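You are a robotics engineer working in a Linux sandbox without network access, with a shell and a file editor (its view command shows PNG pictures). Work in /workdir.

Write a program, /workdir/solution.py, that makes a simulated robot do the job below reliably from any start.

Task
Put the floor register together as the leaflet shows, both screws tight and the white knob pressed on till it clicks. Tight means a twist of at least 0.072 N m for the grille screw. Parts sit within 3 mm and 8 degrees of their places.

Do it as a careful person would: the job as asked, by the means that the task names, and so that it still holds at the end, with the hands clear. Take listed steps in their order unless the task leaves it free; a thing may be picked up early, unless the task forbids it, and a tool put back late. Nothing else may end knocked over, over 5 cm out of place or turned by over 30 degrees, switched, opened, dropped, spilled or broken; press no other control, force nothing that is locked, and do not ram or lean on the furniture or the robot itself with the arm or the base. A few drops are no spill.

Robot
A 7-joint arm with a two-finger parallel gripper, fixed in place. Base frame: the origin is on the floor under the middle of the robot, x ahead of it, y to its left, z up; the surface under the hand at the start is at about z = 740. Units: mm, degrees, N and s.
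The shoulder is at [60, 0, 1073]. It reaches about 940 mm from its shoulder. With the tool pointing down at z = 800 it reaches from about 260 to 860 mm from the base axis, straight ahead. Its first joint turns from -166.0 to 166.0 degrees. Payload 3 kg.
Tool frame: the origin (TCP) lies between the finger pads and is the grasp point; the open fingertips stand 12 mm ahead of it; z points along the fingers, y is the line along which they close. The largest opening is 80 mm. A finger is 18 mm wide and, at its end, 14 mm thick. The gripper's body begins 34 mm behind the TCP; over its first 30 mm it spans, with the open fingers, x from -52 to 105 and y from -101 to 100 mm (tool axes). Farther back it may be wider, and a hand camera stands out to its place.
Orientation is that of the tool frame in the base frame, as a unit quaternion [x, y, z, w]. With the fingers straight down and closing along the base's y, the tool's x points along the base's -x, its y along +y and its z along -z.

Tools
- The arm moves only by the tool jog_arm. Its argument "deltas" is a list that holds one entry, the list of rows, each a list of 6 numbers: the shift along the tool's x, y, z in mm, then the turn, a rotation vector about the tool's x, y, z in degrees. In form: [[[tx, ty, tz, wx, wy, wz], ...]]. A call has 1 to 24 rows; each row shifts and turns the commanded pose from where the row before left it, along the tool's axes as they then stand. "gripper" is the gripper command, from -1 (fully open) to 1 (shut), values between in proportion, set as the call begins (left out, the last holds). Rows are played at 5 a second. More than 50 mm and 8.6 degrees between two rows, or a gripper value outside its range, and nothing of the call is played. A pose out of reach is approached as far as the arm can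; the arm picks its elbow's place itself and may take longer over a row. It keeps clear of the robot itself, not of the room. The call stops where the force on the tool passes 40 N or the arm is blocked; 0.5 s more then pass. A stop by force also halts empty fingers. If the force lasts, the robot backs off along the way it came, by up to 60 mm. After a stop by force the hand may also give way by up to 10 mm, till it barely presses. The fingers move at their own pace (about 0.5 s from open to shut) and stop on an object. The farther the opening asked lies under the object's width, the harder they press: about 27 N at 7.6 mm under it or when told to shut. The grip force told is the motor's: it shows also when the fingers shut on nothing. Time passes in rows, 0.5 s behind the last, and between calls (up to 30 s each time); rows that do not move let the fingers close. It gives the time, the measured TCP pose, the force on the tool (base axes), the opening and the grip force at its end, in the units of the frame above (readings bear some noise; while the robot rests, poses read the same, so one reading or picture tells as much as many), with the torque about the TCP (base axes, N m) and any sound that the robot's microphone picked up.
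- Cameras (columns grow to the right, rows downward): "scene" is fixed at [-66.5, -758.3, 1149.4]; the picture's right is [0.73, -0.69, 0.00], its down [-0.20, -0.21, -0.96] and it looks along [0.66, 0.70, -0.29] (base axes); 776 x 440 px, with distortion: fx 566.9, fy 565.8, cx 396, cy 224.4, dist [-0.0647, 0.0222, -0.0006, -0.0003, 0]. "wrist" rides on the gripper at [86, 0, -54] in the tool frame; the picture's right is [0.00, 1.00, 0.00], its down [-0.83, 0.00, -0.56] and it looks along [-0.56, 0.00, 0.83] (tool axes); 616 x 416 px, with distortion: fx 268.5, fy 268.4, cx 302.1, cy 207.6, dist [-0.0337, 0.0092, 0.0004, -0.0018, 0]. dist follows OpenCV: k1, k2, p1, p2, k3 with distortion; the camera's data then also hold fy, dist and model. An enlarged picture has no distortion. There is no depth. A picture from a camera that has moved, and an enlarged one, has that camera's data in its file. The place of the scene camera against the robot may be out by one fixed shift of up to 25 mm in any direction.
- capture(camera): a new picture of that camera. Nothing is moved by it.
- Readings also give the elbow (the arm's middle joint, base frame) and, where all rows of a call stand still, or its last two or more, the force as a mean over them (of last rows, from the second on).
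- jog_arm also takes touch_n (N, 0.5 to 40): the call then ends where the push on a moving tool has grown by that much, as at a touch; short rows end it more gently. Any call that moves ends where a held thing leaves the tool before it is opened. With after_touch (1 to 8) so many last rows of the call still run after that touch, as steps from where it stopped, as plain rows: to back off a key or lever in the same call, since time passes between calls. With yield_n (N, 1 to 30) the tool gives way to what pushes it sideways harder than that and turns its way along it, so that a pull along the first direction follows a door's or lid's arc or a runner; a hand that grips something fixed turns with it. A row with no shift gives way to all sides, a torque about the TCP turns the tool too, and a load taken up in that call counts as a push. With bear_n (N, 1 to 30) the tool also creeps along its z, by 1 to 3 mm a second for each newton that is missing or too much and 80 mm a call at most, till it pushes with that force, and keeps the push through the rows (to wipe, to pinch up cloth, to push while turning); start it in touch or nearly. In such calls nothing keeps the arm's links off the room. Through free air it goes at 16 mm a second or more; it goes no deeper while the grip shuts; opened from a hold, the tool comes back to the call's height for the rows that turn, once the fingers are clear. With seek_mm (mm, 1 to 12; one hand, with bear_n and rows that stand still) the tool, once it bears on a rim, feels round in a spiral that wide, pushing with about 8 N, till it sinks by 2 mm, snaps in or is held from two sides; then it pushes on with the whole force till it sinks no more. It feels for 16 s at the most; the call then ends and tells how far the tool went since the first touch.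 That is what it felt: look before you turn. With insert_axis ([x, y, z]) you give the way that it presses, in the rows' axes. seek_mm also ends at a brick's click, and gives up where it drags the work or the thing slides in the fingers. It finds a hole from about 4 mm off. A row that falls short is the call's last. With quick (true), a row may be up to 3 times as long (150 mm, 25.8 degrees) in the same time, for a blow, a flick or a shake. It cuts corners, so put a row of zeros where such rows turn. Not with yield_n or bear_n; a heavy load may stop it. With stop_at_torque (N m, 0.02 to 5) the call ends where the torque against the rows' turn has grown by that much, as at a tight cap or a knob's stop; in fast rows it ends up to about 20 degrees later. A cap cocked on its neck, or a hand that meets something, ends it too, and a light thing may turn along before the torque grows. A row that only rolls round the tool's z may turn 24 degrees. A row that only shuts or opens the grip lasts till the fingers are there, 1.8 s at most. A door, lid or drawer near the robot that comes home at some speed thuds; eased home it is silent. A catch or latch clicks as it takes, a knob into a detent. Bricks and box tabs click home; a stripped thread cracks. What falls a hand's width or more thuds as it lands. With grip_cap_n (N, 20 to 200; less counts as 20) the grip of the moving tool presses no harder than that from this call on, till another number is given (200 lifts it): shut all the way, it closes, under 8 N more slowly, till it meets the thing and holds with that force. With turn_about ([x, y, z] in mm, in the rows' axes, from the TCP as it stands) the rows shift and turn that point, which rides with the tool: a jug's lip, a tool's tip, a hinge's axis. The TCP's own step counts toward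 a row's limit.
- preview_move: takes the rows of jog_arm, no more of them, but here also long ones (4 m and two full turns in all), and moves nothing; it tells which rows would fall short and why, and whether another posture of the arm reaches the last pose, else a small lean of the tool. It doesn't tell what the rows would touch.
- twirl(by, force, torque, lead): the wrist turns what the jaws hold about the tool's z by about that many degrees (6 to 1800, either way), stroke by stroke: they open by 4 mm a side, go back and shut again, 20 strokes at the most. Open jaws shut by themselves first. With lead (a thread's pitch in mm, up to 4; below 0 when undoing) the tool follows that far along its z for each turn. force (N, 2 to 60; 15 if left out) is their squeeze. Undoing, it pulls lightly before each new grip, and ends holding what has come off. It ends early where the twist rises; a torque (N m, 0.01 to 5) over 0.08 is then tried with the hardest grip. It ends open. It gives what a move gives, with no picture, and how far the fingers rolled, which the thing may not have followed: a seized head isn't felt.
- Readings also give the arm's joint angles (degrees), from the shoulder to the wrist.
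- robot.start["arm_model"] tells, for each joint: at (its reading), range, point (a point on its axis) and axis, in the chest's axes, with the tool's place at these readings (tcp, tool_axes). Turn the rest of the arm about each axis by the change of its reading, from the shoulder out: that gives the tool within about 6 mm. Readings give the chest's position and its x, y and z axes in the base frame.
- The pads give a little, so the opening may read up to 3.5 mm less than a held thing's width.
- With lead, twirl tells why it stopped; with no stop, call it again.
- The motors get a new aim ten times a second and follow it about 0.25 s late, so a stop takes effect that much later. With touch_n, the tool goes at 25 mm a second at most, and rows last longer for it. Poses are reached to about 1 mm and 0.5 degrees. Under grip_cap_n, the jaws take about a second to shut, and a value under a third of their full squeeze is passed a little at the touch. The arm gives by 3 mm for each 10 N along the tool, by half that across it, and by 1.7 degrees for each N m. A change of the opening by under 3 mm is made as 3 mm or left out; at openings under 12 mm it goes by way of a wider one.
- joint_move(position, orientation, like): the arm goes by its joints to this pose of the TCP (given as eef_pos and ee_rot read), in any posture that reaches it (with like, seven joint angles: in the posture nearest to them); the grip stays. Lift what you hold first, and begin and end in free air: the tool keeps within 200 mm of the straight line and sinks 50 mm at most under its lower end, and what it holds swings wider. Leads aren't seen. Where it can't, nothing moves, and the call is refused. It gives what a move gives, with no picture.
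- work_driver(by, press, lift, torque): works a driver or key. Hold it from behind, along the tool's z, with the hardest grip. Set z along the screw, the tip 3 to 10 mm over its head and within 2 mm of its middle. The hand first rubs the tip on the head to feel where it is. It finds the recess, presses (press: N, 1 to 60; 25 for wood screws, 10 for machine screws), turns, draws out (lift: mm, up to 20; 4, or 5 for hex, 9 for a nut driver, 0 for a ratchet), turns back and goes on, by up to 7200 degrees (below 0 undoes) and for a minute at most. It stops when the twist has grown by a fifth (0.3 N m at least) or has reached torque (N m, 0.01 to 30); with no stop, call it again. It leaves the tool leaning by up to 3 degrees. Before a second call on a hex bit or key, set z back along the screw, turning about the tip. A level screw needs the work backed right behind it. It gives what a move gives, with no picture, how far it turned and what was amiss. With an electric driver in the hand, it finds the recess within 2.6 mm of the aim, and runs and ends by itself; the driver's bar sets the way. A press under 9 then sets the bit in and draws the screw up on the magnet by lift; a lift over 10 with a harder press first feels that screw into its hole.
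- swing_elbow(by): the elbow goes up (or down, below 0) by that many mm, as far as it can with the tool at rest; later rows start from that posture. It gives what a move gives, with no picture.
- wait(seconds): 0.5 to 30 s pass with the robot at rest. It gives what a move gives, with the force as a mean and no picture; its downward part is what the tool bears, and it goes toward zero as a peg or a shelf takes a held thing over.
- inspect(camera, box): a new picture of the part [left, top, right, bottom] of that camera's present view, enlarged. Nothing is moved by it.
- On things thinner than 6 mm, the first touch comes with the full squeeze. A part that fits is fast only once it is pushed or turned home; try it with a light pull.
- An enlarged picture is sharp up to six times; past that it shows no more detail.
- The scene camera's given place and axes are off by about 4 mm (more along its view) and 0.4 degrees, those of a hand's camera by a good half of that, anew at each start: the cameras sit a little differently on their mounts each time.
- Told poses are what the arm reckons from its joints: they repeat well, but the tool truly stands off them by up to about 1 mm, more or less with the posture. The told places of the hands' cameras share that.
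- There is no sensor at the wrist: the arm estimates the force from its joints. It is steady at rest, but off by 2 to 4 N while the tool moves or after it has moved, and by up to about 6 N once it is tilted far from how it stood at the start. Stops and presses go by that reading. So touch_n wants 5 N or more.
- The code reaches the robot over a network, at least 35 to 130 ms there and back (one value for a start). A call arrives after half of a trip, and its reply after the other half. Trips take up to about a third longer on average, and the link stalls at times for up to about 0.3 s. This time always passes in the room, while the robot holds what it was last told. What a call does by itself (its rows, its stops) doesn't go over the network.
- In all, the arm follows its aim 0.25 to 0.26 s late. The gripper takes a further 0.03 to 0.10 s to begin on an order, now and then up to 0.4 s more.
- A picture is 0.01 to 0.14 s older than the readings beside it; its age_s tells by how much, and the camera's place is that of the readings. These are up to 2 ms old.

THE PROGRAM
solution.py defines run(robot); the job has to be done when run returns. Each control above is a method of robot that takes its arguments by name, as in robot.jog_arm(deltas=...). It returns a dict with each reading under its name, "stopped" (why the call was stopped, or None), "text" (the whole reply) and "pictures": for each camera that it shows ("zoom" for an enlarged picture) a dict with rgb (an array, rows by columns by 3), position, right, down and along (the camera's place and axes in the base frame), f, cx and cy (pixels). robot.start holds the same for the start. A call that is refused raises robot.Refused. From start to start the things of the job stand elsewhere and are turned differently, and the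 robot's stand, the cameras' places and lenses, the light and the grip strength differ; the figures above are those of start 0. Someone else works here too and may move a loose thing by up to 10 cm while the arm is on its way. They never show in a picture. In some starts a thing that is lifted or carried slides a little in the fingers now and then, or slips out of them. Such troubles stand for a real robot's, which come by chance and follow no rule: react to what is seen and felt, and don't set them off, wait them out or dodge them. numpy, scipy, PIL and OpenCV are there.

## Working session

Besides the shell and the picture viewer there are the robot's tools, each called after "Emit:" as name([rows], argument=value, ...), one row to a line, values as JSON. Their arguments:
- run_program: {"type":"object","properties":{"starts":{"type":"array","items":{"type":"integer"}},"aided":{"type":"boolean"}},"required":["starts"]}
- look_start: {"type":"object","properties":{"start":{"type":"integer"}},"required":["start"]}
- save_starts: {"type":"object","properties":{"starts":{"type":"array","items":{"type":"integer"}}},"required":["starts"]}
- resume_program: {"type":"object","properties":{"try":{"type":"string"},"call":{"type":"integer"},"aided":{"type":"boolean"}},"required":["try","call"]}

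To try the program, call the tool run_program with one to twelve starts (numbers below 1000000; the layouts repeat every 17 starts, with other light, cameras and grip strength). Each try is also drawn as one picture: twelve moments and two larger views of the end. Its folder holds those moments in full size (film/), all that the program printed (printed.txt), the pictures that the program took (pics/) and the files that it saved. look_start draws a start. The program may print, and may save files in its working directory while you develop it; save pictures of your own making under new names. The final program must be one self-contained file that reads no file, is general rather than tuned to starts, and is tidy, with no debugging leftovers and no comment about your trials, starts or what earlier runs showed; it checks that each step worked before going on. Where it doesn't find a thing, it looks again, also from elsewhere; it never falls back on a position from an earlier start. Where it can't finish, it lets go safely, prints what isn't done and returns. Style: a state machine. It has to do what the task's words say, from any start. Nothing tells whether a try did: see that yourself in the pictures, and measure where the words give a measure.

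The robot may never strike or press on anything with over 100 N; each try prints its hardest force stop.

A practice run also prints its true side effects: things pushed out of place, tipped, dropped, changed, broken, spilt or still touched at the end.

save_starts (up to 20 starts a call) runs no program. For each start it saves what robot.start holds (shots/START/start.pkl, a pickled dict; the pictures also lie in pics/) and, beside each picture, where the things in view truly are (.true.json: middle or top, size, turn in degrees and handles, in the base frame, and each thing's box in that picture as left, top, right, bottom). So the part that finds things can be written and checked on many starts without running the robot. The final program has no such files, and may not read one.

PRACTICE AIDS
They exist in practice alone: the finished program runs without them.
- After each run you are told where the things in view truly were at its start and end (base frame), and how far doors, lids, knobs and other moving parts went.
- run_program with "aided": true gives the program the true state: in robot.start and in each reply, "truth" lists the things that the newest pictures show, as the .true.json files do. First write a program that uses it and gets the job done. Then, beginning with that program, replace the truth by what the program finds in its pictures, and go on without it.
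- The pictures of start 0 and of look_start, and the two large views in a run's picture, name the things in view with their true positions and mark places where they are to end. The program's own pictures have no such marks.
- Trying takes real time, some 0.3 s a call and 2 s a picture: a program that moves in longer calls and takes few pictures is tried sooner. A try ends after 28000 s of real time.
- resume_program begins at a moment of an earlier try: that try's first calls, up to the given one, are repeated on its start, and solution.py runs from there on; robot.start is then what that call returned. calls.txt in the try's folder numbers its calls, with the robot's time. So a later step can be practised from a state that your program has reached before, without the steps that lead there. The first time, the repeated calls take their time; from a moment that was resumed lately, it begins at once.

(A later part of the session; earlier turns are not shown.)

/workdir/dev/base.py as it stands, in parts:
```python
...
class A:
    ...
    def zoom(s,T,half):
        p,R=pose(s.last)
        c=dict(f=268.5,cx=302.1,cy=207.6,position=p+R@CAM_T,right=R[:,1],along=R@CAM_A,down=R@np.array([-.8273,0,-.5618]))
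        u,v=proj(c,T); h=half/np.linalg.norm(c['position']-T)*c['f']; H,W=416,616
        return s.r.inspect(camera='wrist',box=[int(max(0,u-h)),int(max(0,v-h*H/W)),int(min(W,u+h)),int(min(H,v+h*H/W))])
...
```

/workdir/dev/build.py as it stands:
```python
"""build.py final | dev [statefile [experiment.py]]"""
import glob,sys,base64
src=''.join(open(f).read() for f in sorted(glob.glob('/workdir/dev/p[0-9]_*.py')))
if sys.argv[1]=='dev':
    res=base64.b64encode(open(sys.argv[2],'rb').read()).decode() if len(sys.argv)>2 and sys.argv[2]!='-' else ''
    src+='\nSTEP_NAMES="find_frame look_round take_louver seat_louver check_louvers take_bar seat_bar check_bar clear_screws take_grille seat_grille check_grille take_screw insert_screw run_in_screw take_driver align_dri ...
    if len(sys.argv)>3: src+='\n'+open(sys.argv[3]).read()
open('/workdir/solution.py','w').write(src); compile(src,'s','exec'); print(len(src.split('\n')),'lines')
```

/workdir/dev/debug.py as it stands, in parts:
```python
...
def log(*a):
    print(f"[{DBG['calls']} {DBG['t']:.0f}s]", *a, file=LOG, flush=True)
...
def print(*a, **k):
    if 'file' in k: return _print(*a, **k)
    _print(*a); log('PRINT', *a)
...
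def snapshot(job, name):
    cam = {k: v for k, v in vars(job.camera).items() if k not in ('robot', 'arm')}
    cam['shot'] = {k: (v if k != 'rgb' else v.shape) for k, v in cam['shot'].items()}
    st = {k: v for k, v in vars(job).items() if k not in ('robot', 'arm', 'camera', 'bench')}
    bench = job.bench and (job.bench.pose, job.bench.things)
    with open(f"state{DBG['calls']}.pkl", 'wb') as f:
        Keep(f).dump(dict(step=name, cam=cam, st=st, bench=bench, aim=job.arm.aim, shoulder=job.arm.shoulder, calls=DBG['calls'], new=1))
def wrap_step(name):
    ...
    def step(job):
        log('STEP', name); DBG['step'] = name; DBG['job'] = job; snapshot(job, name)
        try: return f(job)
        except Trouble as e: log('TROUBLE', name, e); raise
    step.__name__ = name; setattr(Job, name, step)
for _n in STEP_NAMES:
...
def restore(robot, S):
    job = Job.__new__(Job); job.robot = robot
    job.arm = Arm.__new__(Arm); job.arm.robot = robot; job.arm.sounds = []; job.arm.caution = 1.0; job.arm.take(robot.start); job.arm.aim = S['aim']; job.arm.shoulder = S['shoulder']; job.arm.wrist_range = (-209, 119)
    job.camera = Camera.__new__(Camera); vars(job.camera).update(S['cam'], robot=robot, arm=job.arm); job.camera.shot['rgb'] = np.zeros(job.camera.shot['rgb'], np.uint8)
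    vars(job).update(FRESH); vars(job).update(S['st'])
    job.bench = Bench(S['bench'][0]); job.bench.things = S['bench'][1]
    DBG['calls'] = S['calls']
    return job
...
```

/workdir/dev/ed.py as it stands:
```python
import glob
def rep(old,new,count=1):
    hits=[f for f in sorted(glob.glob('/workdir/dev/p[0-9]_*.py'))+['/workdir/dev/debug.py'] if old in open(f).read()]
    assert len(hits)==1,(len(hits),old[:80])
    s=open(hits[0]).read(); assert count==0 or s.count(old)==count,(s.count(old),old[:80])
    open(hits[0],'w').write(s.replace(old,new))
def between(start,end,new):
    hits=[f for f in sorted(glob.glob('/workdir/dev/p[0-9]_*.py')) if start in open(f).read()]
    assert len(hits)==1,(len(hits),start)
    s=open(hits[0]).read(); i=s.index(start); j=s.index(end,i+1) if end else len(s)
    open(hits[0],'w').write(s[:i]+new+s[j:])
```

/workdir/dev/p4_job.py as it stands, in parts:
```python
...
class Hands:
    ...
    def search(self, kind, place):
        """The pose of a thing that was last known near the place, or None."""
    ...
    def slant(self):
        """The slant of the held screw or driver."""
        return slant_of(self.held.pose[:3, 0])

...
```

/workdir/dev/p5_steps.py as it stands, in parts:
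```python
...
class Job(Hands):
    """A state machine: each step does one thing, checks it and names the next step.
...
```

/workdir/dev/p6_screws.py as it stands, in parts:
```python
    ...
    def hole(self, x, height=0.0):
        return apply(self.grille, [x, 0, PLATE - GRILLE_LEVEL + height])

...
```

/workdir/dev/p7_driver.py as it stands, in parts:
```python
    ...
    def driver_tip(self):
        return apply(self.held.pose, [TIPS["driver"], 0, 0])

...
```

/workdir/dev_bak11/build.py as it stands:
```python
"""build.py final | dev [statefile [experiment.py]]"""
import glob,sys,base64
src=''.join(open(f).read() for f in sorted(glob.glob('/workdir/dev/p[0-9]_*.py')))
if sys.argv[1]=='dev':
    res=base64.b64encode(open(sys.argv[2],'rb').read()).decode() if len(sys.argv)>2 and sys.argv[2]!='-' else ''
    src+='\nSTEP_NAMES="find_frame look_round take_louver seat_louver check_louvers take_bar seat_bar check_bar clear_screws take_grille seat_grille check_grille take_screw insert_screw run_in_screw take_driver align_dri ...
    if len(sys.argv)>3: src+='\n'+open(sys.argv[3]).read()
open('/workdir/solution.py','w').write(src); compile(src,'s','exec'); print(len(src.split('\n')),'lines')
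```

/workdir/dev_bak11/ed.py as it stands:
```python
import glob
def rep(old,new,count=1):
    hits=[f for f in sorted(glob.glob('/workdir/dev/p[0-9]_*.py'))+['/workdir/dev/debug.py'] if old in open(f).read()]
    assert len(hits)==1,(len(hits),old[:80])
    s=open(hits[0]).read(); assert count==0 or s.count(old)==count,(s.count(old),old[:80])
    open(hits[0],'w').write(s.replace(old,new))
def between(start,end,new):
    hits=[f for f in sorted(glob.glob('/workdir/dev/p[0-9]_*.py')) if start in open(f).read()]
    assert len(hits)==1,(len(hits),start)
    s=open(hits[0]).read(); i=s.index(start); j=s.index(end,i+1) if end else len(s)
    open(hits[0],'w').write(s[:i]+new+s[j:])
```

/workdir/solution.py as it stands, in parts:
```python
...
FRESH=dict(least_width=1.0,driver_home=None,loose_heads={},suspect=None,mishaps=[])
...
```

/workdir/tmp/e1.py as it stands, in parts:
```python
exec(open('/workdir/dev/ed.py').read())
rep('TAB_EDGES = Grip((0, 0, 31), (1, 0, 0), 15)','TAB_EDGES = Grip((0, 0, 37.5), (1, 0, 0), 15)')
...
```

```bash
cd /workdir && python3 - <<'E'
exec(open('/workdir/dev/ed.py').read())
rep("if k not in ('robot', 'arm', 'camera', 'bench')}","if k not in ('robot', 'arm', 'camera', 'bench', 'troubles')}")
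rep("    vars(job).update(FRESH); vars(job).update(S['st'])","    vars(job).update(FRESH); vars(job).update(S['st']); job.troubles = (Trouble, robot.Refused, ValueError)")
open('/workdir/dev/debug.py','a').write('''
_mb = Job.measure_bit
def measure_bit(s):
    _mb(s); log('   bit', s.driver_tip(), s.slant())
Job.measure_bit = measure_bit
_drive = Job.drive
def drive(s, x, top, yaw):
    log('   drive', x, 'top', top - s.hole(x)); r = _drive(s, x, top, yaw); log('   drive ->', r); return r
Job.drive = drive
''')
rep("        except Trouble as e: log('TROUBLE', name, e); raise","        except Trouble as e: log('TROUBLE', name, e); raise\n        except ValueError: log('TROUBLE', traceback.format_exc()); raise")
E
python3 dev/build.py dev
```

```text
2920 lines
```

Emit:
run_program(starts=[234,236,242])

```text
start 234: the program ran to its end; ended at 1852 s after 946 calls; force stops 1, the hardest at 67 N; side effects: none; picture: runs/070_start234/film.png
truly, at the start (base frame, mm): louver middle [384.0, 322.0, 750.0], turned 109.0 degrees; louver middle [498.0, 448.0, 750.0], turned -92.0 degrees; louver middle [345.0, 485.0, 750.0], turned -110.0 degrees; louver middle [500.0, 587.0, 750.0], turned -136.0 degrees; louver middle [496.0, 344.0, 750.0], turned 154.0 degrees; louver middle [660.0, 358.0, 750.0], turned 2.0 degrees; louver middle [590.0, 356.0, 750.0], turned -12.0 degrees; tie bar middle [601.0, -258.0, 772.0], turned -85.0 degrees; floor grille middle [380.0, 61.0, 745.0], turned -97.0 degrees; grille screw middle [390.0, -329.0, 743.0], turned -106.0 degrees; grille screw middle [631.0, 2.0, 743.0], turned 21.0 degrees; slide knob middle [774.0, -211.0, 749.0], turned -164.0 degrees; screw block middle [490.0, -190.0, 749.0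], turned -90.0 degrees; cross screwdriver middle [341.0, -252.0, 755.0], turned -91.0 degrees; slotted block middle [601.0, -258.0, 749.0], turned -85.0 degrees; register frame middle [545.0, 100.0, 768.0], turned -90.0 degrees
truly, at the end (base frame, mm): louver middle [545.0, 16.0, 762.0], turned -90.0 degrees; louver middle [545.0, 226.0, 762.0], turned -90.0 degrees; louver middle [545.0, 142.0, 762.0], turned -90.0 degrees; louver middle [544.0, 184.0, 762.0], turned -90.0 degrees; louver middle [545.0, 100.0, 762.0], turned -90.0 degrees; louver middle [545.0, -26.0, 762.0], turned -90.0 degrees; louver middle [545.0, 58.0, 762.0], turned -90.0 degrees; tie bar middle [545.0, 100.0, 786.0], turned 90.0 degrees; floor grille middle [544.0, 99.0, 795.0], turned -90.0 degrees; grille screw middle [545.0, 263.0, 795.0], turned -52.0 degrees; grille screw middle [544.0, -63.0, 795.0], turned -64.0 degrees; slide knob middle [545.0, 100.0, 812.0], turned -72.0 degrees; register frame middle [544.0, 100.0, 768.0], turned -90.0 degrees; leaflet middle [810.0, 169.0, 873.0], turned -85.0 degrees; screw block middle [487.0, -190.0, 749.0], turned -88.0 degrees; cross screwdriver middle [343.0, -253.0, 755.0], turned -93.0 degrees
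clear_screws: something is in the way of the screw
clear_screws: something is in the way of the screw
clear_screws: something is in the way of the screw
push_stray: the screw lies where the fingers cannot reach it
push_stray: the screw lies where the fingers cannot reach it
push_stray: the screw lies where the fingers cannot reach it
push_stray: the screw lies where the fingers cannot reach it
push_stray: the screw lies where the fingers cannot reach it
push_stray: the screw lies where the fingers cannot reach it
push_stray: the screw lies where the fingers cannot reach it
insert_screw: the arm stopped: stopped in row 24: the held thing left the tool; the commanded pose is now the measured one
calls 946 pics 145 sim 1852s real 1901s cpu 90s

start 236: the program ran to its end; ended at 1182 s after 536 calls; force stops 0; side effects: none; picture: runs/070_start236/film.png
truly, at the start (base frame, mm): louver middle [343.0, 277.0, 750.0], turned -112.0 degrees; louver middle [397.0, 375.0, 750.0], turned -73.0 degrees; louver middle [421.0, 493.0, 750.0], turned -73.0 degrees; louver middle [360.0, 566.0, 750.0], turned -87.0 degrees; louver middle [654.0, 243.0, 750.0], turned -19.0 degrees; louver middle [495.0, 291.0, 750.0], turned -92.0 degrees; louver middle [594.0, 405.0, 750.0], turned -17.0 degrees; tie bar middle [582.0, -346.0, 772.0], turned -90.0 degrees; floor grille middle [369.0, 45.0, 745.0], turned -87.0 degrees; grille screw middle [485.0, -373.0, 743.0], turned -105.0 degrees; grille screw middle [645.0, -88.0, 743.0], turned 174.0 degrees; slide knob middle [749.0, -312.0, 749.0], turned -167.0 degrees; screw block middle [490.0, -240.0, 749.0], turned -90.0 degrees; register frame middle [545.0, 50.0, 768.0], turned -90.0 degrees; cross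 screwdriver middle [337.0, -284.0, 755.0], turned -74.0 degrees; slotted block middle [582.0, -346.0, 749.0], turned -90.0 degrees
truly, at the end (base frame, mm): louver middle [545.0, 7.0, 762.0], turned -90.0 degrees; louver middle [545.0, 91.0, 762.0], turned -90.0 degrees; louver middle [546.0, 133.0, 762.0], turned -90.0 degrees; louver middle [545.0, 49.0, 762.0], turned -90.0 degrees; louver middle [545.0, -77.0, 762.0], turned -90.0 degrees; louver middle [545.0, -35.0, 762.0], turned -90.0 degrees; louver middle [546.0, 175.0, 762.0], turned -90.0 degrees; tie bar middle [545.0, 49.0, 786.0], turned 90.0 degrees; floor grille middle [545.0, 49.0, 795.0], turned 90.0 degrees; grille screw middle [546.0, 213.0, 795.0], turned -87.0 degrees; grille screw middle [544.0, -113.0, 795.0], turned 94.0 degrees; slide knob middle [545.0, 49.0, 812.0], turned -114.0 degrees; register frame middle [545.0, 50.0, 768.0], turned -90.0 degrees; leaflet middle [809.0, 9.0, 873.0], turned -90.0 degrees; screw block middle [490.0, -240.0, 749.0], turned -90.0 degrees; cross screwdriver middle [340.0, -285.0, 755.0], turned -75.0 degrees
calls 536 pics 68 sim 1182s real 1439s cpu 31s

start 242: the program ran to its end; ended at 1210 s after 573 calls; force stops 0; side effects: none; picture: runs/070_start242/film.png
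truly, at the start (base frame, mm): louver middle [452.0, 281.0, 750.0], turned -73.0 degrees; louver middle [815.0, 320.0, 750.0], turned -112.0 degrees; louver middle [704.0, 212.0, 750.0], turned 8.0 degrees; louver middle [588.0, 479.0, 750.0], turned 61.0 degrees; louver middle [390.0, 404.0, 750.0], turned -105.0 degrees; louver middle [600.0, 319.0, 750.0], turned -34.0 degrees; louver middle [387.0, 514.0, 750.0], turned -180.0 degrees; tie bar middle [669.0, -301.0, 772.0], turned -96.0 degrees; floor grille middle [416.0, 12.0, 745.0], turned -96.0 degrees; grille screw middle [582.0, -161.0, 743.0], turned 92.0 degrees; slide knob middle [598.0, -258.0, 749.0], turned 163.0 degrees
truly, at the end (base frame, mm): louver middle [595.0, 134.0, 762.0], turned -90.0 degrees; louver middle [595.0, 8.0, 762.0], turned -90.0 degrees; louver middle [595.0, -34.0, 762.0], turned -90.0 degrees; louver middle [595.0, -76.0, 762.0], turned -90.0 degrees; louver middle [595.0, 92.0, 762.0], turned -90.0 degrees; louver middle [595.0, 176.0, 762.0], turned -90.0 degrees; louver middle [595.0, 50.0, 762.0], turned -90.0 degrees; tie bar middle [595.0, 50.0, 786.0], turned -90.0 degrees; floor grille middle [594.0, 50.0, 795.0], turned -90.0 degrees; grille screw middle [594.0, 213.0, 795.0], turned -85.0 degrees; grille screw middle [594.0, -113.0, 795.0], turned 97.0 degrees; slide knob middle [595.0, 50.0, 812.0], turned -99.0 degrees; register frame middle [594.0, 50.0, 768.0], turned -90.0 degrees; leaflet middle [849.0, -17.0, 873.0], turned -90.0 degrees; screw block middle [540.0, -240.0, 749.0], turned -90.0 degrees; cross screwdriver middle [375.0, -303.0, 755.0], turned -97.0 degrees
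calls 573 pics 71 sim 1210s real 1503s cpu 32s
```

```bash
cd /workdir && cat > solution.py <<'E'
import numpy as np
def run(robot):
    s=robot.start
    print({k:s[k] for k in ('eef_pos','ee_rot','ft_force','grip_width','finger_force','stopped') if k in s})
    r=robot.capture(camera='wrist')
    print([t for t in r['truth'] if 'louver' in t['name'] and abs(t.get('centre',t.get('top'))[0]-595)<20 and t.get('centre',t.get('top'))[1]<200])
    r=robot.jog_arm(deltas=[[[0]*6]*3],gripper=0.35)
    print(r['eef_pos'],r['ft_force'])
    r=robot.capture(camera='wrist')
    print([t for t in r['truth'] if 'louver' in t['name'] and abs(t.get('centre',t.get('top'))[0]-595)<20 and t.get('centre',t.get('top'))[1]<200])
E
grep -n "feel\|held\|ROD\|FRAME_RIM\|settle" runs/070_start242/log.txt | sed -n 1,22p | cut -c1-200; sed -n '1,400p' runs/068_start236/calls.txt | awk '{printf "%s:%s:%s ", $1,$2,substr($4,1,3)}' | cut -c1500-3600
```

```text
4:[10 13s]   fit#3 FRAME_RIM measure_frame d [ 0.44 -0.32 -0.02  0.    0.   -0.03] score 0.96 n 442 at [594.45  49.67 739.98] -90.0
36:[28 49s]    feel [ -0.  -0. -62.] False h 21.6 aim [ 0.38 -0.27  0.6 ] F [-0.7, 0.0, 1.5]
37:[29 50s]    settle 1 miss [ 0.59 -0.51  0.6  -0.1  -0.06 -0.07] aim [ 0.59 -0.51  0.6 ] j [ 50.  54. -10.  83.  12.  43. -25.]
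41:[37 64s]    held louver [ 2.59  0.15 16.28] x [-57.3    0.01  -0.02] y [ 0.01 57.3  -0.22]
42:[37 64s]   fit#33 FRAME_RIM refit_frame d [ 0.    0.01 -0.25  0.   -0.01 -0.02] score 1.00 n 68 at [594.46  49.67 739.75] -90.0
43:[40 68s]    settle 3 miss [-0.43 -0.23  0.22  0.06  0.02 -0.15] aim [-0.4  -0.21 -1.03] j [ 39.  35. -45. 126.  43.  36.  52.]
44:[41 71s]    feel [ -0.  -0. -41.] False h 35.3 aim [-2.   -0.31 -0.23] F [-0.9, 5.0, 1.7]
46:[42 73s]    feel [-0. -0. -9.] True h 30.8 aim [0. 0. 0.] F [-0.7, 3.2, 1.8]
48:[45 76s]    held louver [ 0.39  0.25 18.18] x [-57.3    0.02  -0.02] y [ 0.02 57.3  -0.06]
49:[45 76s]   fit#35 FRAME_RIM refit_frame d [ 0.   -0.01 -0.1   0.   -0.06  0.  ] score 1.00 n 44 at [594.44  49.67 739.9 ] -90.0
50:[47 78s]    settle 2 miss [-0.53  0.13  0.12  0.3   0.1  -0.15] aim [ 1.03 -0.54 -0.05] j [ 39.  34. -44. 127.  43.  35.  53.]
51:[48 82s]    feel [ -0.  -0. -41.] False h 36.9 aim [ 1.03 -0.64  0.55] F [-0.5, -0.5, -0.9]
53:[49 84s]    feel [-0. -0. -9.] True h 30.7 aim [0. 0. 0.] F [-0.7, 0.1, 2.2]
58:[60 100s]    feel [ -0.  -0. -62.] False h 22.0 aim [-0.55 -0.88  0.92] F [-1.6, 0.8, 2.5]
59:[62 103s]    settle 2 miss [-0.66  0.09 -0.42  0.11  0.12  0.08] aim [-0.94 -0.76  0.14] j [ 34.  55. -20.  83.  22.  56.  -2.]
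63:[69 113s]    held louver [-3.03  0.48 16.26] x [-56.45   0.05  -9.83] y [ 0.06 57.3  -0.05]
64:[69 113s]   fit#39 FRAME_RIM refit_frame d [ 0.    0.04 -0.33  0.   -0.1  -0.03] score 1.00 n 74 at [594.49  49.67 739.67] -90.0
65:[72 116s]    settle 3 miss [-0.6  -0.2   0.26  0.07 -0.02 -0.16] aim [-0.91  1.21 -0.18] j [ 34.  31. -38. 126.  48.  40.  50.]
66:[73 120s]    feel [ -0.  -0. -41.] False h 34.7 aim [-0.78  0.91 -0.37] F [-1.0, 0.2, -0.4]
68:[74 122s]    feel [-0. -0. -9.] True h 29.8 aim [0. 0. 0.] F [-1.7, 0.1, 1.4]
73:[87 145s]    feel [ -0.  -0. -62.] False h 21.0 aim [ 0.67 -0.3   0.  ] F [-1.4, 0.2, 1.4]
74:[88 146s]    settle 1 miss [ 0.67  0.06 -0.3   0.04 -0.25  0.16] aim [ 0.67  0.06 -0.3 ] j [  27.   42.    3.  108.   -5.   30. -112.]
0.2:pre 121:194.4:jog 122:195.5:wai 123:195.6:ins 124:196.8:jog 125:200.0:jog 126:201.2:jog 127:202.6:jog 128:204.2:jog 129:204.5:pre 130:209.9:jog 131:212.3:jog 132:213.7:jog 133:214.8:wai 134:214.9:ins 135:216.2:jog 136:217.4:jog 137:218.6:jog 138:220.8:jog 139:222.2:jog 140:223.3:wai 141:223.3:ins 142:224.6:jog 143:225.8:jog 144:227.0:jog 145:228.2:jog 146:229.4:jog 147:231.0:jog 148:232.2:jog 149:233.3:wai 150:233.4:ins 151:234.7:jog 152:235.9:jog 153:237.1:jog 154:238.3:jog 155:241.7:jog 156:243.3:jog 157:245.3:jog 158:246.4:wai 159:246.5:ins 160:247.8:jog 161:249.0:jog 162:250.5:jog 163:251.7:jog 164:252.8:wai 165:252.9:ins 166:254.2:jog 167:255.9:jog 168:257.3:jog 169:258.4:wai 170:258.5:ins 171:259.8:jog 172:261.0:jog 173:262.6:jog 174:263.7:wai 175:265.7:jog 176:265.8:pre 177:267.4:jog 178:268.8:jog 179:269.9:wai 180:270.0:ins 181:271.3:jog 182:272.5:jog 183:275.9:jog 184:277.8:jog 185:279.9:jog 186:280.9:wai 187:281.0:ins 188:282.3:jog 189:283.5:jog 190:286.9:jog 191:288.6:jog 192:290.6:jog 193:291.7:wai 194:291.8:ins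 195:293.1:jog 196:294.3:jog 197:295.5:jog 198:296.7:jog 199:300.1:jog 200:301.9:jog 201:303.9:jog 202:305.0:wai 203:305.1:ins 204:306.4:jog 205:307.6:jog 206:309.0:jog 207:310.2:jog 208:311.3:wai 209:311.4:ins 210:312.7:jog 211:313.9:jog 212:315.1:jog 213:316.4:jog 214:318.0:jog 215:319.4:jog 216:320.5:wai 217:320.6:ins 218:321.9:jog 219:323.4:jog 220:324.5:wai 221:326.5:jog 222:326.7:pre 223:332.1:jog 224:334.5:jog 225:336.3:jog 226:338.0:jog 227:339.4:jog 228:341.0:jog 229:342.4:jog 230:342.6:pre 231:345.2:jog 232:346.3:wai 233:346.4:ins 234:346.6:pre 235:350.0:jog 236:351.1:wai 237:351.2:ins 238:351.4:pre 239:354.8:jog 240:355.9:wai 241:356.0:ins 242:356.7:pre 243:360.9:jog 244:362.0:wai 245:362.1:ins 246:362.3:pre 247:365.7:jog 248:366.8:wai 249:366.9:ins 250:367.1:pre 251:370.5:jog 252:371.6:wai 253:371.7:ins 254:377.5:pre 255:382.1:jog 256:383.2:wai 257:383.3:ins 258:383.5:pre 259:387.1:jog 260:388.1:wai 261:388.2:ins 262:388.4:pre 263:392.0:jog 264:393.1:wai 265:393.2:ins 266:393.9:pre 267:398.3:jog 268:399.4:wai 269:399.5:ins 270:399
```

Emit:
resume_program(try="068_start242", call=58, aided=true)

```text
start 242: the program ran to its end; ended at 93 s after 3 calls; force stops 0; side effects: none; picture: runs/071_start242/film.png
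truly, at the start (base frame, mm): louver middle [452.0, 281.0, 750.0], turned -73.0 degrees; louver middle [815.0, 320.0, 750.0], turned -112.0 degrees; louver middle [704.0, 212.0, 750.0], turned 8.0 degrees; louver middle [588.0, 479.0, 750.0], turned 61.0 degrees; louver middle [390.0, 404.0, 750.0], turned -105.0 degrees; louver middle [600.0, 319.0, 750.0], turned -34.0 degrees; louver middle [387.0, 514.0, 750.0], turned -180.0 degrees; tie bar middle [669.0, -301.0, 772.0], turned -96.0 degrees; floor grille middle [416.0, 12.0, 745.0], turned -96.0 degrees; grille screw middle [582.0, -161.0, 743.0], turned 92.0 degrees; slide knob middle [598.0, -258.0, 749.0], turned 163.0 degrees
truly, at the end (base frame, mm): louver middle [452.0, 281.0, 750.0], turned -73.0 degrees; louver middle [596.0, -77.0, 762.0], turned -90.0 degrees; louver middle [390.0, 404.0, 750.0], turned -105.0 degrees; louver middle [600.0, 319.0, 750.0], turned -34.0 degrees; louver middle [387.0, 514.0, 750.0], turned -180.0 degrees; tie bar middle [669.0, -301.0, 772.0], turned -96.0 degrees; floor grille middle [416.0, 12.0, 745.0], turned -96.0 degrees; grille screw middle [582.0, -161.0, 743.0], turned 92.0 degrees; slide knob middle [598.0, -258.0, 749.0], turned 163.0 degrees; register frame middle [595.0, 49.0, 768.0], turned -90.0 degrees; screw block middle [540.0, -240.0, 749.0], turned -90.0 degrees; slotted block middle [669.0, -301.0, 749.0], turned -96.0 degrees; leaflet middle [849.0, -17.0, 873.0], turned -90.0 degrees; cross screwdriver middle [380.0, -301.0, 755.0], turned -96.0 degrees
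{'eef_pos': [595.5, -77.3, 771.3], 'ee_rot': [0.709, 0.705, 0.007, 0.002], 'ft_force': [-0.8, 2.9, 2.5], 'grip_width': 11.4, 'finger_force': 41.8, 'stopped': "stopped in row 5: the force on the tool changed by as much as was asked; the commanded pose now lies on the row's line, as far along as the tool got"}
[{'name': 'louver', 'centre': [596.0, -77.0, 763.0], 'size': [40.0, 102.0, 21.0], 'yaw': -90.0, 'tilt': 1, 'foot_top_z': [752.0, 774.0]}]
[595.6, -77.3, 771.2] [0.2, 0.0, 2.0]
[{'name': 'louver', 'centre': [596.0, -77.0, 762.0], 'size': [40.0, 102.0, 21.0], 'yaw': -90.0, 'tilt': 0, 'foot_top_z': [752.0, 773.0]}]
```

```bash
cd /workdir && grep -n "ROD\|? check_hold" runs/070_start242/log.txt | head -4 | cut -c1-220; python3 - <<'E'
import re,glob,numpy as np
rows=[]
for f in sorted(glob.glob('runs/06[07]_start*/log.txt')+glob.glob('runs/070_start*/log.txt')):
    step=None;out=[];held=None;n=0;last=None
    for l in open(f):
        if 'STEP' in l: step=l.split()[-1]; n=0
        if step!='seat_louver': continue
        m=re.search(r'held louver \[(.*?)\]',l)
        if m: held=np.array(m.group(1).split(),float); n+=1
        m=re.search(r'feel \[(.*?)\] True h ([\d.]+)',l)
        if m and held is not None:
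            h=float(m.group(2)); out.append(f"{'*' if n>1 else ''}{h-held[2]-12:.1f}({held[2]:.0f})")
    print(f[5:17],' '.join(out))
E
```

```text
40:[37 64s]   fit#32 ? check_hold[0.92, 0.89, 0.41, 0.36] d [-2.05  0.15  2.23  0.22 -0.    0.01] score 0.92 n 276 at [594.88 -74.01 804.32] -89.6
47:[45 76s]   fit#34 ? check_hold[0.9, 0.85, 0.42, 0.38] d [ 2.2   0.09 -1.9  -0.17  0.    0.01] score 0.90 n 261 at [594.47 -79.63 800.92] -90.1
62:[69 113s]   fit#38 ? check_hold[0.89, 0.89, 0.89, 0.38] d [-0.53  0.48  1.16  0.06  0.    0.05] score 0.89 n 289 at [594.29 -33.38 803.76] -89.7
77:[95 155s]   fit#42 ? check_hold[0.86, 0.86, 0.64, 0.29] d [-0.01  0.1  -0.08 -0.18 -0.   -0.04] score 0.86 n 107 at [594.35 175.28 802.53] -90.1
060_start209 -0.2(17) -0.2(19) -0.1(18)
060_start210 -0.2(18) 0.4(18) 0.2(18) 0.0(18)
060_start211 42.5(19) 0.0(18) -0.1(18)
060_start212 -0.5(18) -0.1(18)
060_start213 -0.9(19) -0.3(18)
060_start214 -0.7(24) -0.5(19) -0.7(27)
060_start215 -0.0(18) 0.5(18)
060_start216 0.2(18)
060_start217 -0.6(18) -0.2(23)
060_start218 -0.3(18) -0.3(18) -0.1(17) -0.0(18) 0.0(18)
060_start219 -0.8(19) -1.2(18)
060_start220 -0.3(19) 0.1(17) 0.2(18) 0.7(23) 0.1(18)
067_start221 -0.1(17) 0.2(18) 0.2(18) 0.5(18) 0.4(17)
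067_start222 -0.3(18) -0.5(19)
067_start223 39.7(21) *37.9(19) *41.4(16) *25.5(12) 7.7(12) 0.8(18) 0.1(18) 0.3(18) 0.0(17) 0.3(18)
067_start224 0.0(18) -0.1(18) 0.3(18)
067_start225 -0.7(19) -0.1(23)
067_start226 -0.1(18) -0.4(19)
067_start227 0.2(18) -0.0(21) 2.5(18) 0.2(18) 0.0(18)
067_start228 -0.2(18) -0.1(18) 0.8(22)
067_start229 -1.0(19)
067_start230 -0.2(19) -0.2(21) 0.1(18) -0.0(18) 0.1(18)
067_start231 0.5(17) -0.1(19) -0.1(18) 0.1(22)
067_start232 0.0(18) 0.2(18) -0.1(18) -0.1(18)
070_start234 0.2(18) -0.1(18) 0.5(18) 0.5(24)
070_start236 -0.0(18) -1.1(19) -0.9(19) -0.6(19)
070_start242 2.5(16) *0.5(18) 1.5(16) 0.1(18) -0.2(18) -0.2(18) 0.7(23)
```

```bash
cd /workdir && python3 - <<'E'
import cv2,numpy as np,glob
a=[cv2.imread(glob.glob(f'runs/070_start242/fit0{n}_*.jpg')[0])[150:290,90:530] for n in (32,34)]
b=[cv2.resize(cv2.imread(f'runs/068_start236/pics/{n}.png')[::-1,::-1],(616,416))[150:290,90:530] for n in sorted(p.split('/')[-1][:-4] for p in glob.glob('runs/068_start236/pics/*zoom.png')) if 145<int(n[:3])<240]
print(len(b),[p.split('/')[-1] for p in sorted(glob.glob('runs/068_start236/pics/*zoom.png'))][10:30])
im=np.hstack([cv2.resize(x,None,fx=2,fy=2) for x in a])
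b=(b+[np.zeros_like(b[0])]*8)[:8]
cv2.imwrite('tmp/a.png',np.vstack([im,np.hstack(b[:4]),np.hstack(b[4:])]))
E
```

```text
11 ['115_zoom.png', '120_zoom.png', '133_zoom.png', '144_zoom.png', '148_zoom.png', '161_zoom.png', '169_zoom.png', '178_zoom.png', '188_zoom.png', '195_zoom.png', '200_zoom.png', '211_zoom.png', '219_zoom.png', '227_zoom.png', '236_zoom.png', '243_zoom.png', '251_zoom.png', '269_zoom.png', '273_zoom.png', '277_zoom.png']
```

View /workdir/tmp/a.png

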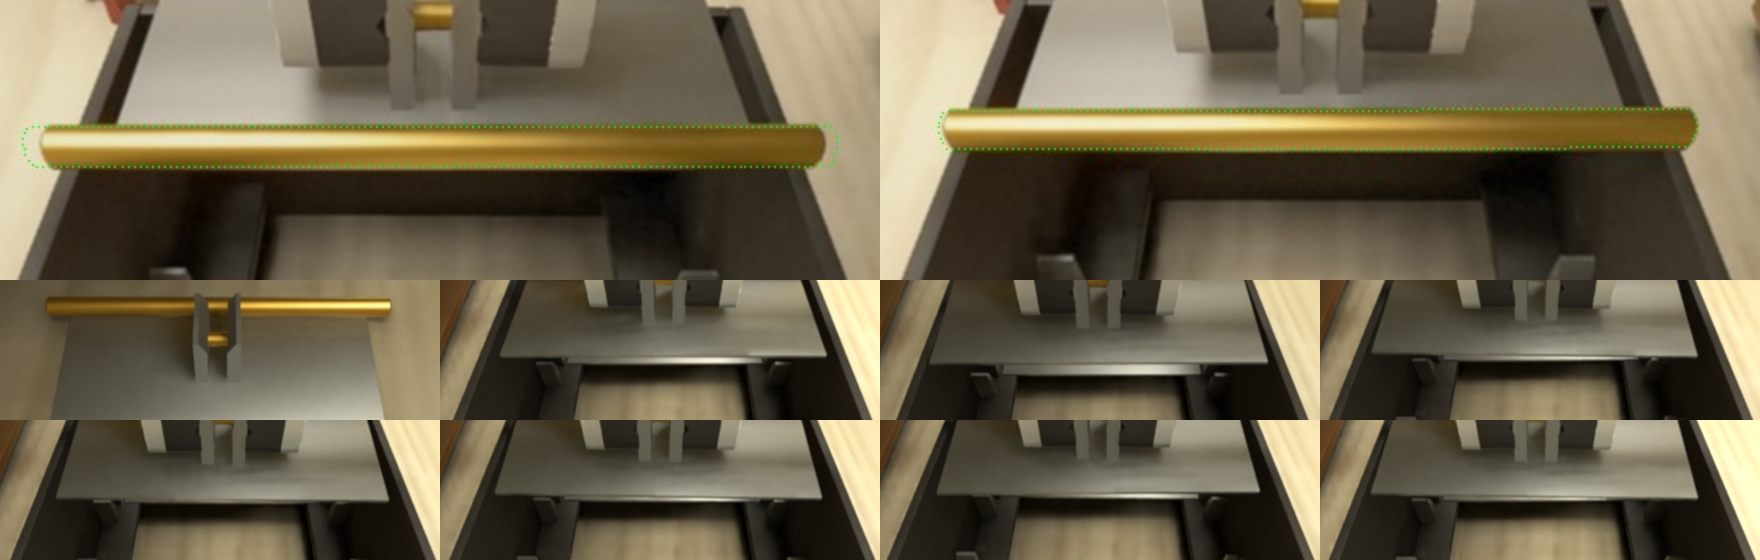

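```bash
cd /workdir && cat dev/t.py; grep -n "work_driver\|twirl" runs/068_start234/calls.txt | cut -d: -f2 | tr '\n' ';'; echo; awk '$1>880 && $1<935{printf "%s:%s:%s ", $1,$2,substr($4,1,3)}' runs/068_start234/calls.txt; python3 - <<'E'
import cv2,numpy as np,glob
def last(run,k): return sorted(glob.glob(f'runs/{run}/pics/*zoom.png'),key=lambda p:int(p.split('/')[-1].split('_')[0]))[-k:]
ps=last('068_start236',3)+last('068_start242',3)+last('068_start234',3)
print(ps)
ims=[cv2.resize(cv2.imread(p)[::-1,::-1],(560,378)) for p in ps]
cv2.imwrite('tmp/a.png',np.vstack([np.hstack(ims[i:i+3]) for i in range(0,len(ims),3)]))
E
```

```text
"""offline harness"""
import pickle,glob,json,os,sys,time
import numpy as np
np.set_printoptions(precision=2,suppress=True,linewidth=170)
open('/workdir/tmp/all.py','w').write(''.join(open(_f).read() for _f in sorted(glob.glob('/workdir/dev/p[0-9]_*.py')))); exec(compile(open('/workdir/tmp/all.py').read(),'/workdir/tmp/all.py','exec'))
def told_cam(c): return make_pose(c['position'],Rotation.from_matrix(np.stack([c['right'],c['down'],c['along']],1)).as_matrix())
def data(s):
    d=pickle.load(open(f'/workdir/runs/019_start{s}/data.pkl','rb'))
    for l in d['log']:
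        l['shot']=dict(l['cam'],rgb=cv2.imdecode(l['jpg'],1)); l['hand']=make_pose(l['eef'],Rotation.from_quat(l['rot']).as_matrix())
    return d
def loadshot(f):
    c=json.load(open(f.replace('.png','.json'))); c['rgb']=cv2.imread(f)[:,:,::-1].copy(); return c
def draw(pic,rgb,shape,pose,im=None,col=(0,255,0),sc=1,hiders=()):
    if im is None: im=cv2.resize(rgb[:,:,::-1],None,fx=sc,fy=sc,interpolation=cv2.INTER_CUBIC)
    for tone,pts,px,n in shape.outline(pic,pose,list(hiders)):
        for p in (px+.5)*sc-.5: im[int(round(p[1])),int(round(p[0]))]=col
    return im
def sheet(ims,cols,f='/workdir/tmp/a.png',sc=1,flip=True):
    h=max(i.shape[0] for i in ims);w=max(i.shape[1] for i in ims)
    M=np.zeros(((len(ims)+cols-1)//cols*h,cols*w,3),np.uint8)
    for k,i in enumerate(ims): M[k//cols*h:k//cols*h+i.shape[0],k%cols*w:k%cols*w+i.shape[1]]=i[::-1,::-1] if flip else i
    cv2.imwrite(f,M if sc==1 else cv2.resize(M,None,fx=sc,fy=sc,interpolation=cv2.INTER_AREA))
def fp(p): return np.r_[p[:3,3],yaw_of(p)]
def calibrate(shot,mount,width):
    tips=Shape(*[('dark',apply(inverse(mount),t)) for t in fingertips(width)],sharp=lambda p:(lambda q:(abs(q[:,1])<width/2+8)&(q[:,2]>-6))(apply(mount,p)))
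    p=Picture(shot,np.eye(4)); f=fit_shape(tips,[p],np.eye(4),(3,3,4,0,0,.3),3,slack=.25)
    return mount@inverse(f.pose),f,p,tips
def prep(s):
    d=data(s); L=d['log']; M0=inverse(L[0]['hand'])@told_cam(L[0]['cam'])
    l=[l for l in L if l['tag']=='tile'][0]; M,f,_,_=calibrate(l['shot'],M0,l['width'])
    F=[t for t in d['truth'] if t['name']=='register frame'][0]; F0=flat_pose(*F['centre'][:2],F['yaw'])
    for l in L: l['pic']=Picture(l['shot'],l['hand']@M,hiders=[apply(l['hand'],c) for c in finger_solids(l['width'])])
    p=L[1]['pic']; g=apply(F0,np.stack(np.meshgrid(np.arange(-450,450,10.),np.arange(-250,100,10.),[0]),-1).reshape(-1,3)); px=p.project(g); px=px[p.shows(px)]
    tint=[float(np.median(sample(h,px))) for h in p.hues()]
    for l in L: l['pic'].tint=tint
    d['F']=F0; d['M']=M; d['tag']=lambda t:[l for l in L if l['tag']==t]; d['T']=lambda n:[t for t in d['truth'] if t['name']==n]
    return d
NOM=make_pose([86,0,-54],np.array([[0,1,0],[-.8273,0,-.5618],[-.5618,0,.8273]]).T)
class Unkeep(pickle.Unpickler):
    def persistent_load(s, p): return vars(s).setdefault('things', {}).setdefault(p[0], Thing(p[1], np.array(p[2])))
def state(f):
    S=Unkeep(open(f,'rb')).load()
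    if S['bench'] is None: return None
    job=Job.__new__(Job); vars(job).update(mishaps=[],fitted={},heads={},stray=None,chance=np.random.default_rng(0)); vars(job).update(S['st']); job.bench=Bench(S['bench'][0])
    if S.get('new'): job.bench.things=S['bench'][1]
    else:
        vars(job).pop('empty_slots',None); job.bench.things=[Thing(*t) for t in S['bench'][1]]; job.held=S['held'] and Thing(*S['held'])
    job.arm=Arm.__new__(Arm); job.arm.aim=job.arm.pose=S['aim']; job.arm.shoulder=S['shoulder']; job.arm.width=30; job.arm.caution=1.0
    job.camera=Camera.__new__(Camera); vars(job.camera).update(S['cam']); return job
def pic(job,f,w):
    c=loadshot(f); hand=told_cam(c)@inverse(NOM); return Picture(c,hand@job.camera.mount,job.camera.tint,[apply(hand,q) for q in finger_solids(w)])
def show(job): print([(t.kind,*apply(inverse(job.bench.pose),t.place)[:2].round().astype(int).tolist(),round(wrap(yaw_of(t.pose)-yaw_of(job.bench.pose)))) for t in job.bench.things[2:]])
_fit=fit_shape
def verbose():
    global fit_shape
    def fit_shape(shape,pictures,guess,*a,**k):
        f=_fit(shape,pictures,guess,*a,**k); print('  fit',next((k for k,v in globals().items() if v is shape),'?'),offset(guess,f.pose),round(f.score,2),f.count,fp(f.pose)); return f
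def takes(run):
    run=glob.glob(f'/workdir/runs/{run:03d}_*')[0] if isinstance(run,int) else run
    T=pickle.load(open(run+'/takes.pkl','rb')); out=[]
    files=[f for f in sorted(glob.glob(run+'/pics/*.png'),key=lambda f:int(os.path.basename(f).split('_')[0])) if 'scene' not in f and not os.path.basename(f).startswith('000')]
    for t,f in zip(T,files[-len(T):]):
        c=loadshot(f); p=Picture(c,t['pose'],t['tint'],t['hiders']); p.rgb=c['rgb']; p.file=f
        for k in ('call','hand','width','mount','who','step'): setattr(p,k,t[k])
        out.append(p)
    return out
def truth(start):
    seen={}
    for f in glob.glob(f'/workdir/shots/{start%17}/pics/*.true.json'):
        j=json.load(open(f)); j=j if isinstance(j,list) else j.get('things',j)
        for t in j: seen[(t['name'],tuple(np.round(t.get('centre',t.get('top')))))]=t
    return list(seen.values())
def tone_im(p,name): return np.dstack([np.clip(p.tone(name)*160+60,0,255).astype(np.uint8)]*3)
def measure(make,x0,cases,spread=FLAT,reach=3,rounds=4,slack=.4,prior=2.0,hiders=()):
    """cases: (pictures, pose). Alternates pose fits and a joint linear step on the dimensions."""
    x=np.array(x0,float); poses=[c[1] for c in cases]; free=np.flatnonzero(spread); n=len(x)
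    for r in range(rounds):
        shape=make(*x); H=np.eye(n)/prior**2; g=(np.array(x0)-x)/prior**2; scores=[]
        for i,(pics,_) in enumerate(cases):
            f=_fit(shape,pics,poses[i],spread,reach,hiders,slack); poses[i]=pose=f.pose; scores.append(round(f.score,2)); J=[];R=[];W=[]
            for p in pics:
                sc=p.pixels_per_mm(apply(pose,shape.middle)); placed=shape.placed(pose)
                idx=[k for k,(t,_) in enumerate(shape.solids) if t]
                for tone,pts,px,nm in shape.outline(p,pose,list(hiders)):
                    k=min(idx,key=lambda k:np.abs(depth_in(p.hull(placed[k])[0],p.flatten(apply(pose,pts)))).mean())
                    gaps,falls=find_edges(p.tone(tone),px,nm,max(2,1.5*sc),1.5); fl=p.flatten(apply(pose,pts)); d0=depth_in(p.hull(placed[k])[0],fl)
                    cols=[(depth_in(p.hull(make(*(x+.05*np.eye(n)[j])).placed(pose)[k])[0],fl)-d0)*p.focal[0]/.05/sc for j in range(n)]
                    cols+=[((p.project(apply(nudged(pose,.01*np.eye(6)[j]),pts))-px)*nm).sum(1)*100/sc for j in free]
                    J.append(np.stack(cols,1)); R.append(gaps/sc); W.append(np.clip(falls/.3-.2,0,1)/(1+(gaps/sc/.8)**2)**2)
            J,R,W=map(np.concatenate,(J,R,W)); A=(J.T*W)@J; b=J.T@(W*R); D=np.linalg.inv(A[n:,n:]+np.diag(np.array(spread,float)[free]**-2))
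            H+=A[:n,:n]-A[:n,n:]@D@A[n:,:n]; g+=b[:n]-A[:n,n:]@D@b[n:]
        x+=np.linalg.solve(H,g); print(r,x,scores)
    return x,poses
def collected():
    out=[]
    for d in sorted(glob.glob('/workdir/runs/04[23]_start*')):
        s=int(d.split('start')[1])
        if s==124: continue
        job=state(sorted(glob.glob(d+'/state*.pkl'),key=lambda f:int(f.split('state')[1][:-4]))[-1]) if len(glob.glob(d+'/state*.pkl'))>1 else None
        out.append((s,d))
    return out
def lastjob(d): return state(sorted(glob.glob(d+'/state*.pkl'),key=lambda f:int(f.split('state')[1][:-4]))[-1])
ALL={}
def things(s):
    if not ALL:
        for k in range(17): ALL[k]=truth(k)
        for f in glob.glob('/workdir/runs/04[23]_start*/truth.pkl'): ALL[int(f.split('start')[1].split('/')[0])%17]+=pickle.load(open(f,'rb'))
        for k in range(17):
            try: ALL[k]+=pickle.load(open(f'/workdir/runs/019_start{k}/data.pkl','rb'))['truth']
            except Exception: pass
            u=[]
            for t in ALL[k]:
                if 'centre' in t and not any(v['name']==t['name'] and np.linalg.norm(np.subtract(v['centre'],t['centre']))<15 for v in u): u.append(t)
            ALL[k]=u
    return ALL[s%17]
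def before(d,call):
    n=max(k for k in (int(os.path.basename(f)[5:-4]) for f in glob.glob(d+'/state*.pkl')) if k<call)
    return n,state(f'{d}/state{n}.pkl')
def rundirs(*rs): return [d for r in rs for d in sorted(glob.glob(f'/workdir/runs/{r:03d}_start*'))]
def searches(run,kind):
    """(dir, call, job, last three pictures, logged result)"""
    import re
    for d in rundirs(run):
        T=None
        for l in open(d+'/log.txt'):
            if ' SEARCH '+kind in l:
                c=int(l[1:].split()[0]); T=T or takes(d); n,job=before(d,c)
                yield d[-3:],c,job,[p for p in T if n<p.call<=c],re.sub(r'array|\s+',' ',l.split('->')[1])[:110]
621 1033.9 s twirl;622 1079.2 s twirl;677 1221.3 s twirl;678 1266.5 s twirl;720 1393.8 s work_driver;742 1502.2 s work_driver;759 1561.4 s work_driver;784 1664.7 s work_driver;805 1754.5 s work_driver;861 1862.0 s work_driver;884 1911.5 s work_driver;907 1964.3 s work_driver;926 2009.2 s work_driver;950 2063.3 s work_driver;969 2113.2 s work_driver;990 2161.1 s work_driver;1012 2212.3 s work_driver;1036 2271.0 s work_driver;1061 2323.0 s work_driver;1078 2365.3 s work_driver;
881:1897.3:jog 882:1898.5:jog 883:1899.7:jog 884:1911.5:wor 885:1913.5:jog 886:1915.5:jog 887:1916.0:pre 888:1921.2:jog 889:1925.9:jog 890:1927.1:jog 891:1928.9:jog 892:1930.0:wai 893:1930.1:ins 894:1930.6:pre 895:1935.6:jog 896:1936.6:wai 897:1936.7:ins 898:1938.4:jog 899:1939.5:jog 900:1940.7:jog 901:1941.9:jog 902:1943.1:jog 903:1945.9:jog 904:1947.1:jog 905:1948.2:jog 906:1949.4:jog 907:1964.3:wor 908:1966.3:jog 909:1968.2:jog 910:1968.7:pre 911:1973.6:jog 912:1977.9:jog 913:1979.3:jog 914:1981.0:jog 915:1982.1:wai 916:1982.2:ins 917:1982.7:pre 918:1987.9:jog 919:1988.9:wai 920:1989.0:ins 921:1990.7:jog 922:1991.8:jog 923:1994.6:jog 924:1995.8:jog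 925:1997.0:jog 926:2009.2:wor 927:2011.2:jog 928:2013.2:jog 929:2013.7:pre 930:2019.1:jog 931:2019.9:jog 932:2024.5:jog 933:2025.8:jog 934:2027.5:jog ['runs/068_start236/pics/978_zoom.png', 'runs/068_start236/pics/982_zoom.png', 'runs/068_start236/pics/986_zoom.png', 'runs/068_start242/pics/854_zoom.png', 'runs/068_start242/pics/858_zoom.png', 'runs/068_start242/pics/862_zoom.png', 'runs/068_start234/pics/1120_zoom.png', 'runs/068_start234/pics/1141_zoom.png', 'runs/068_start234/pics/1145_zoom.png']
```

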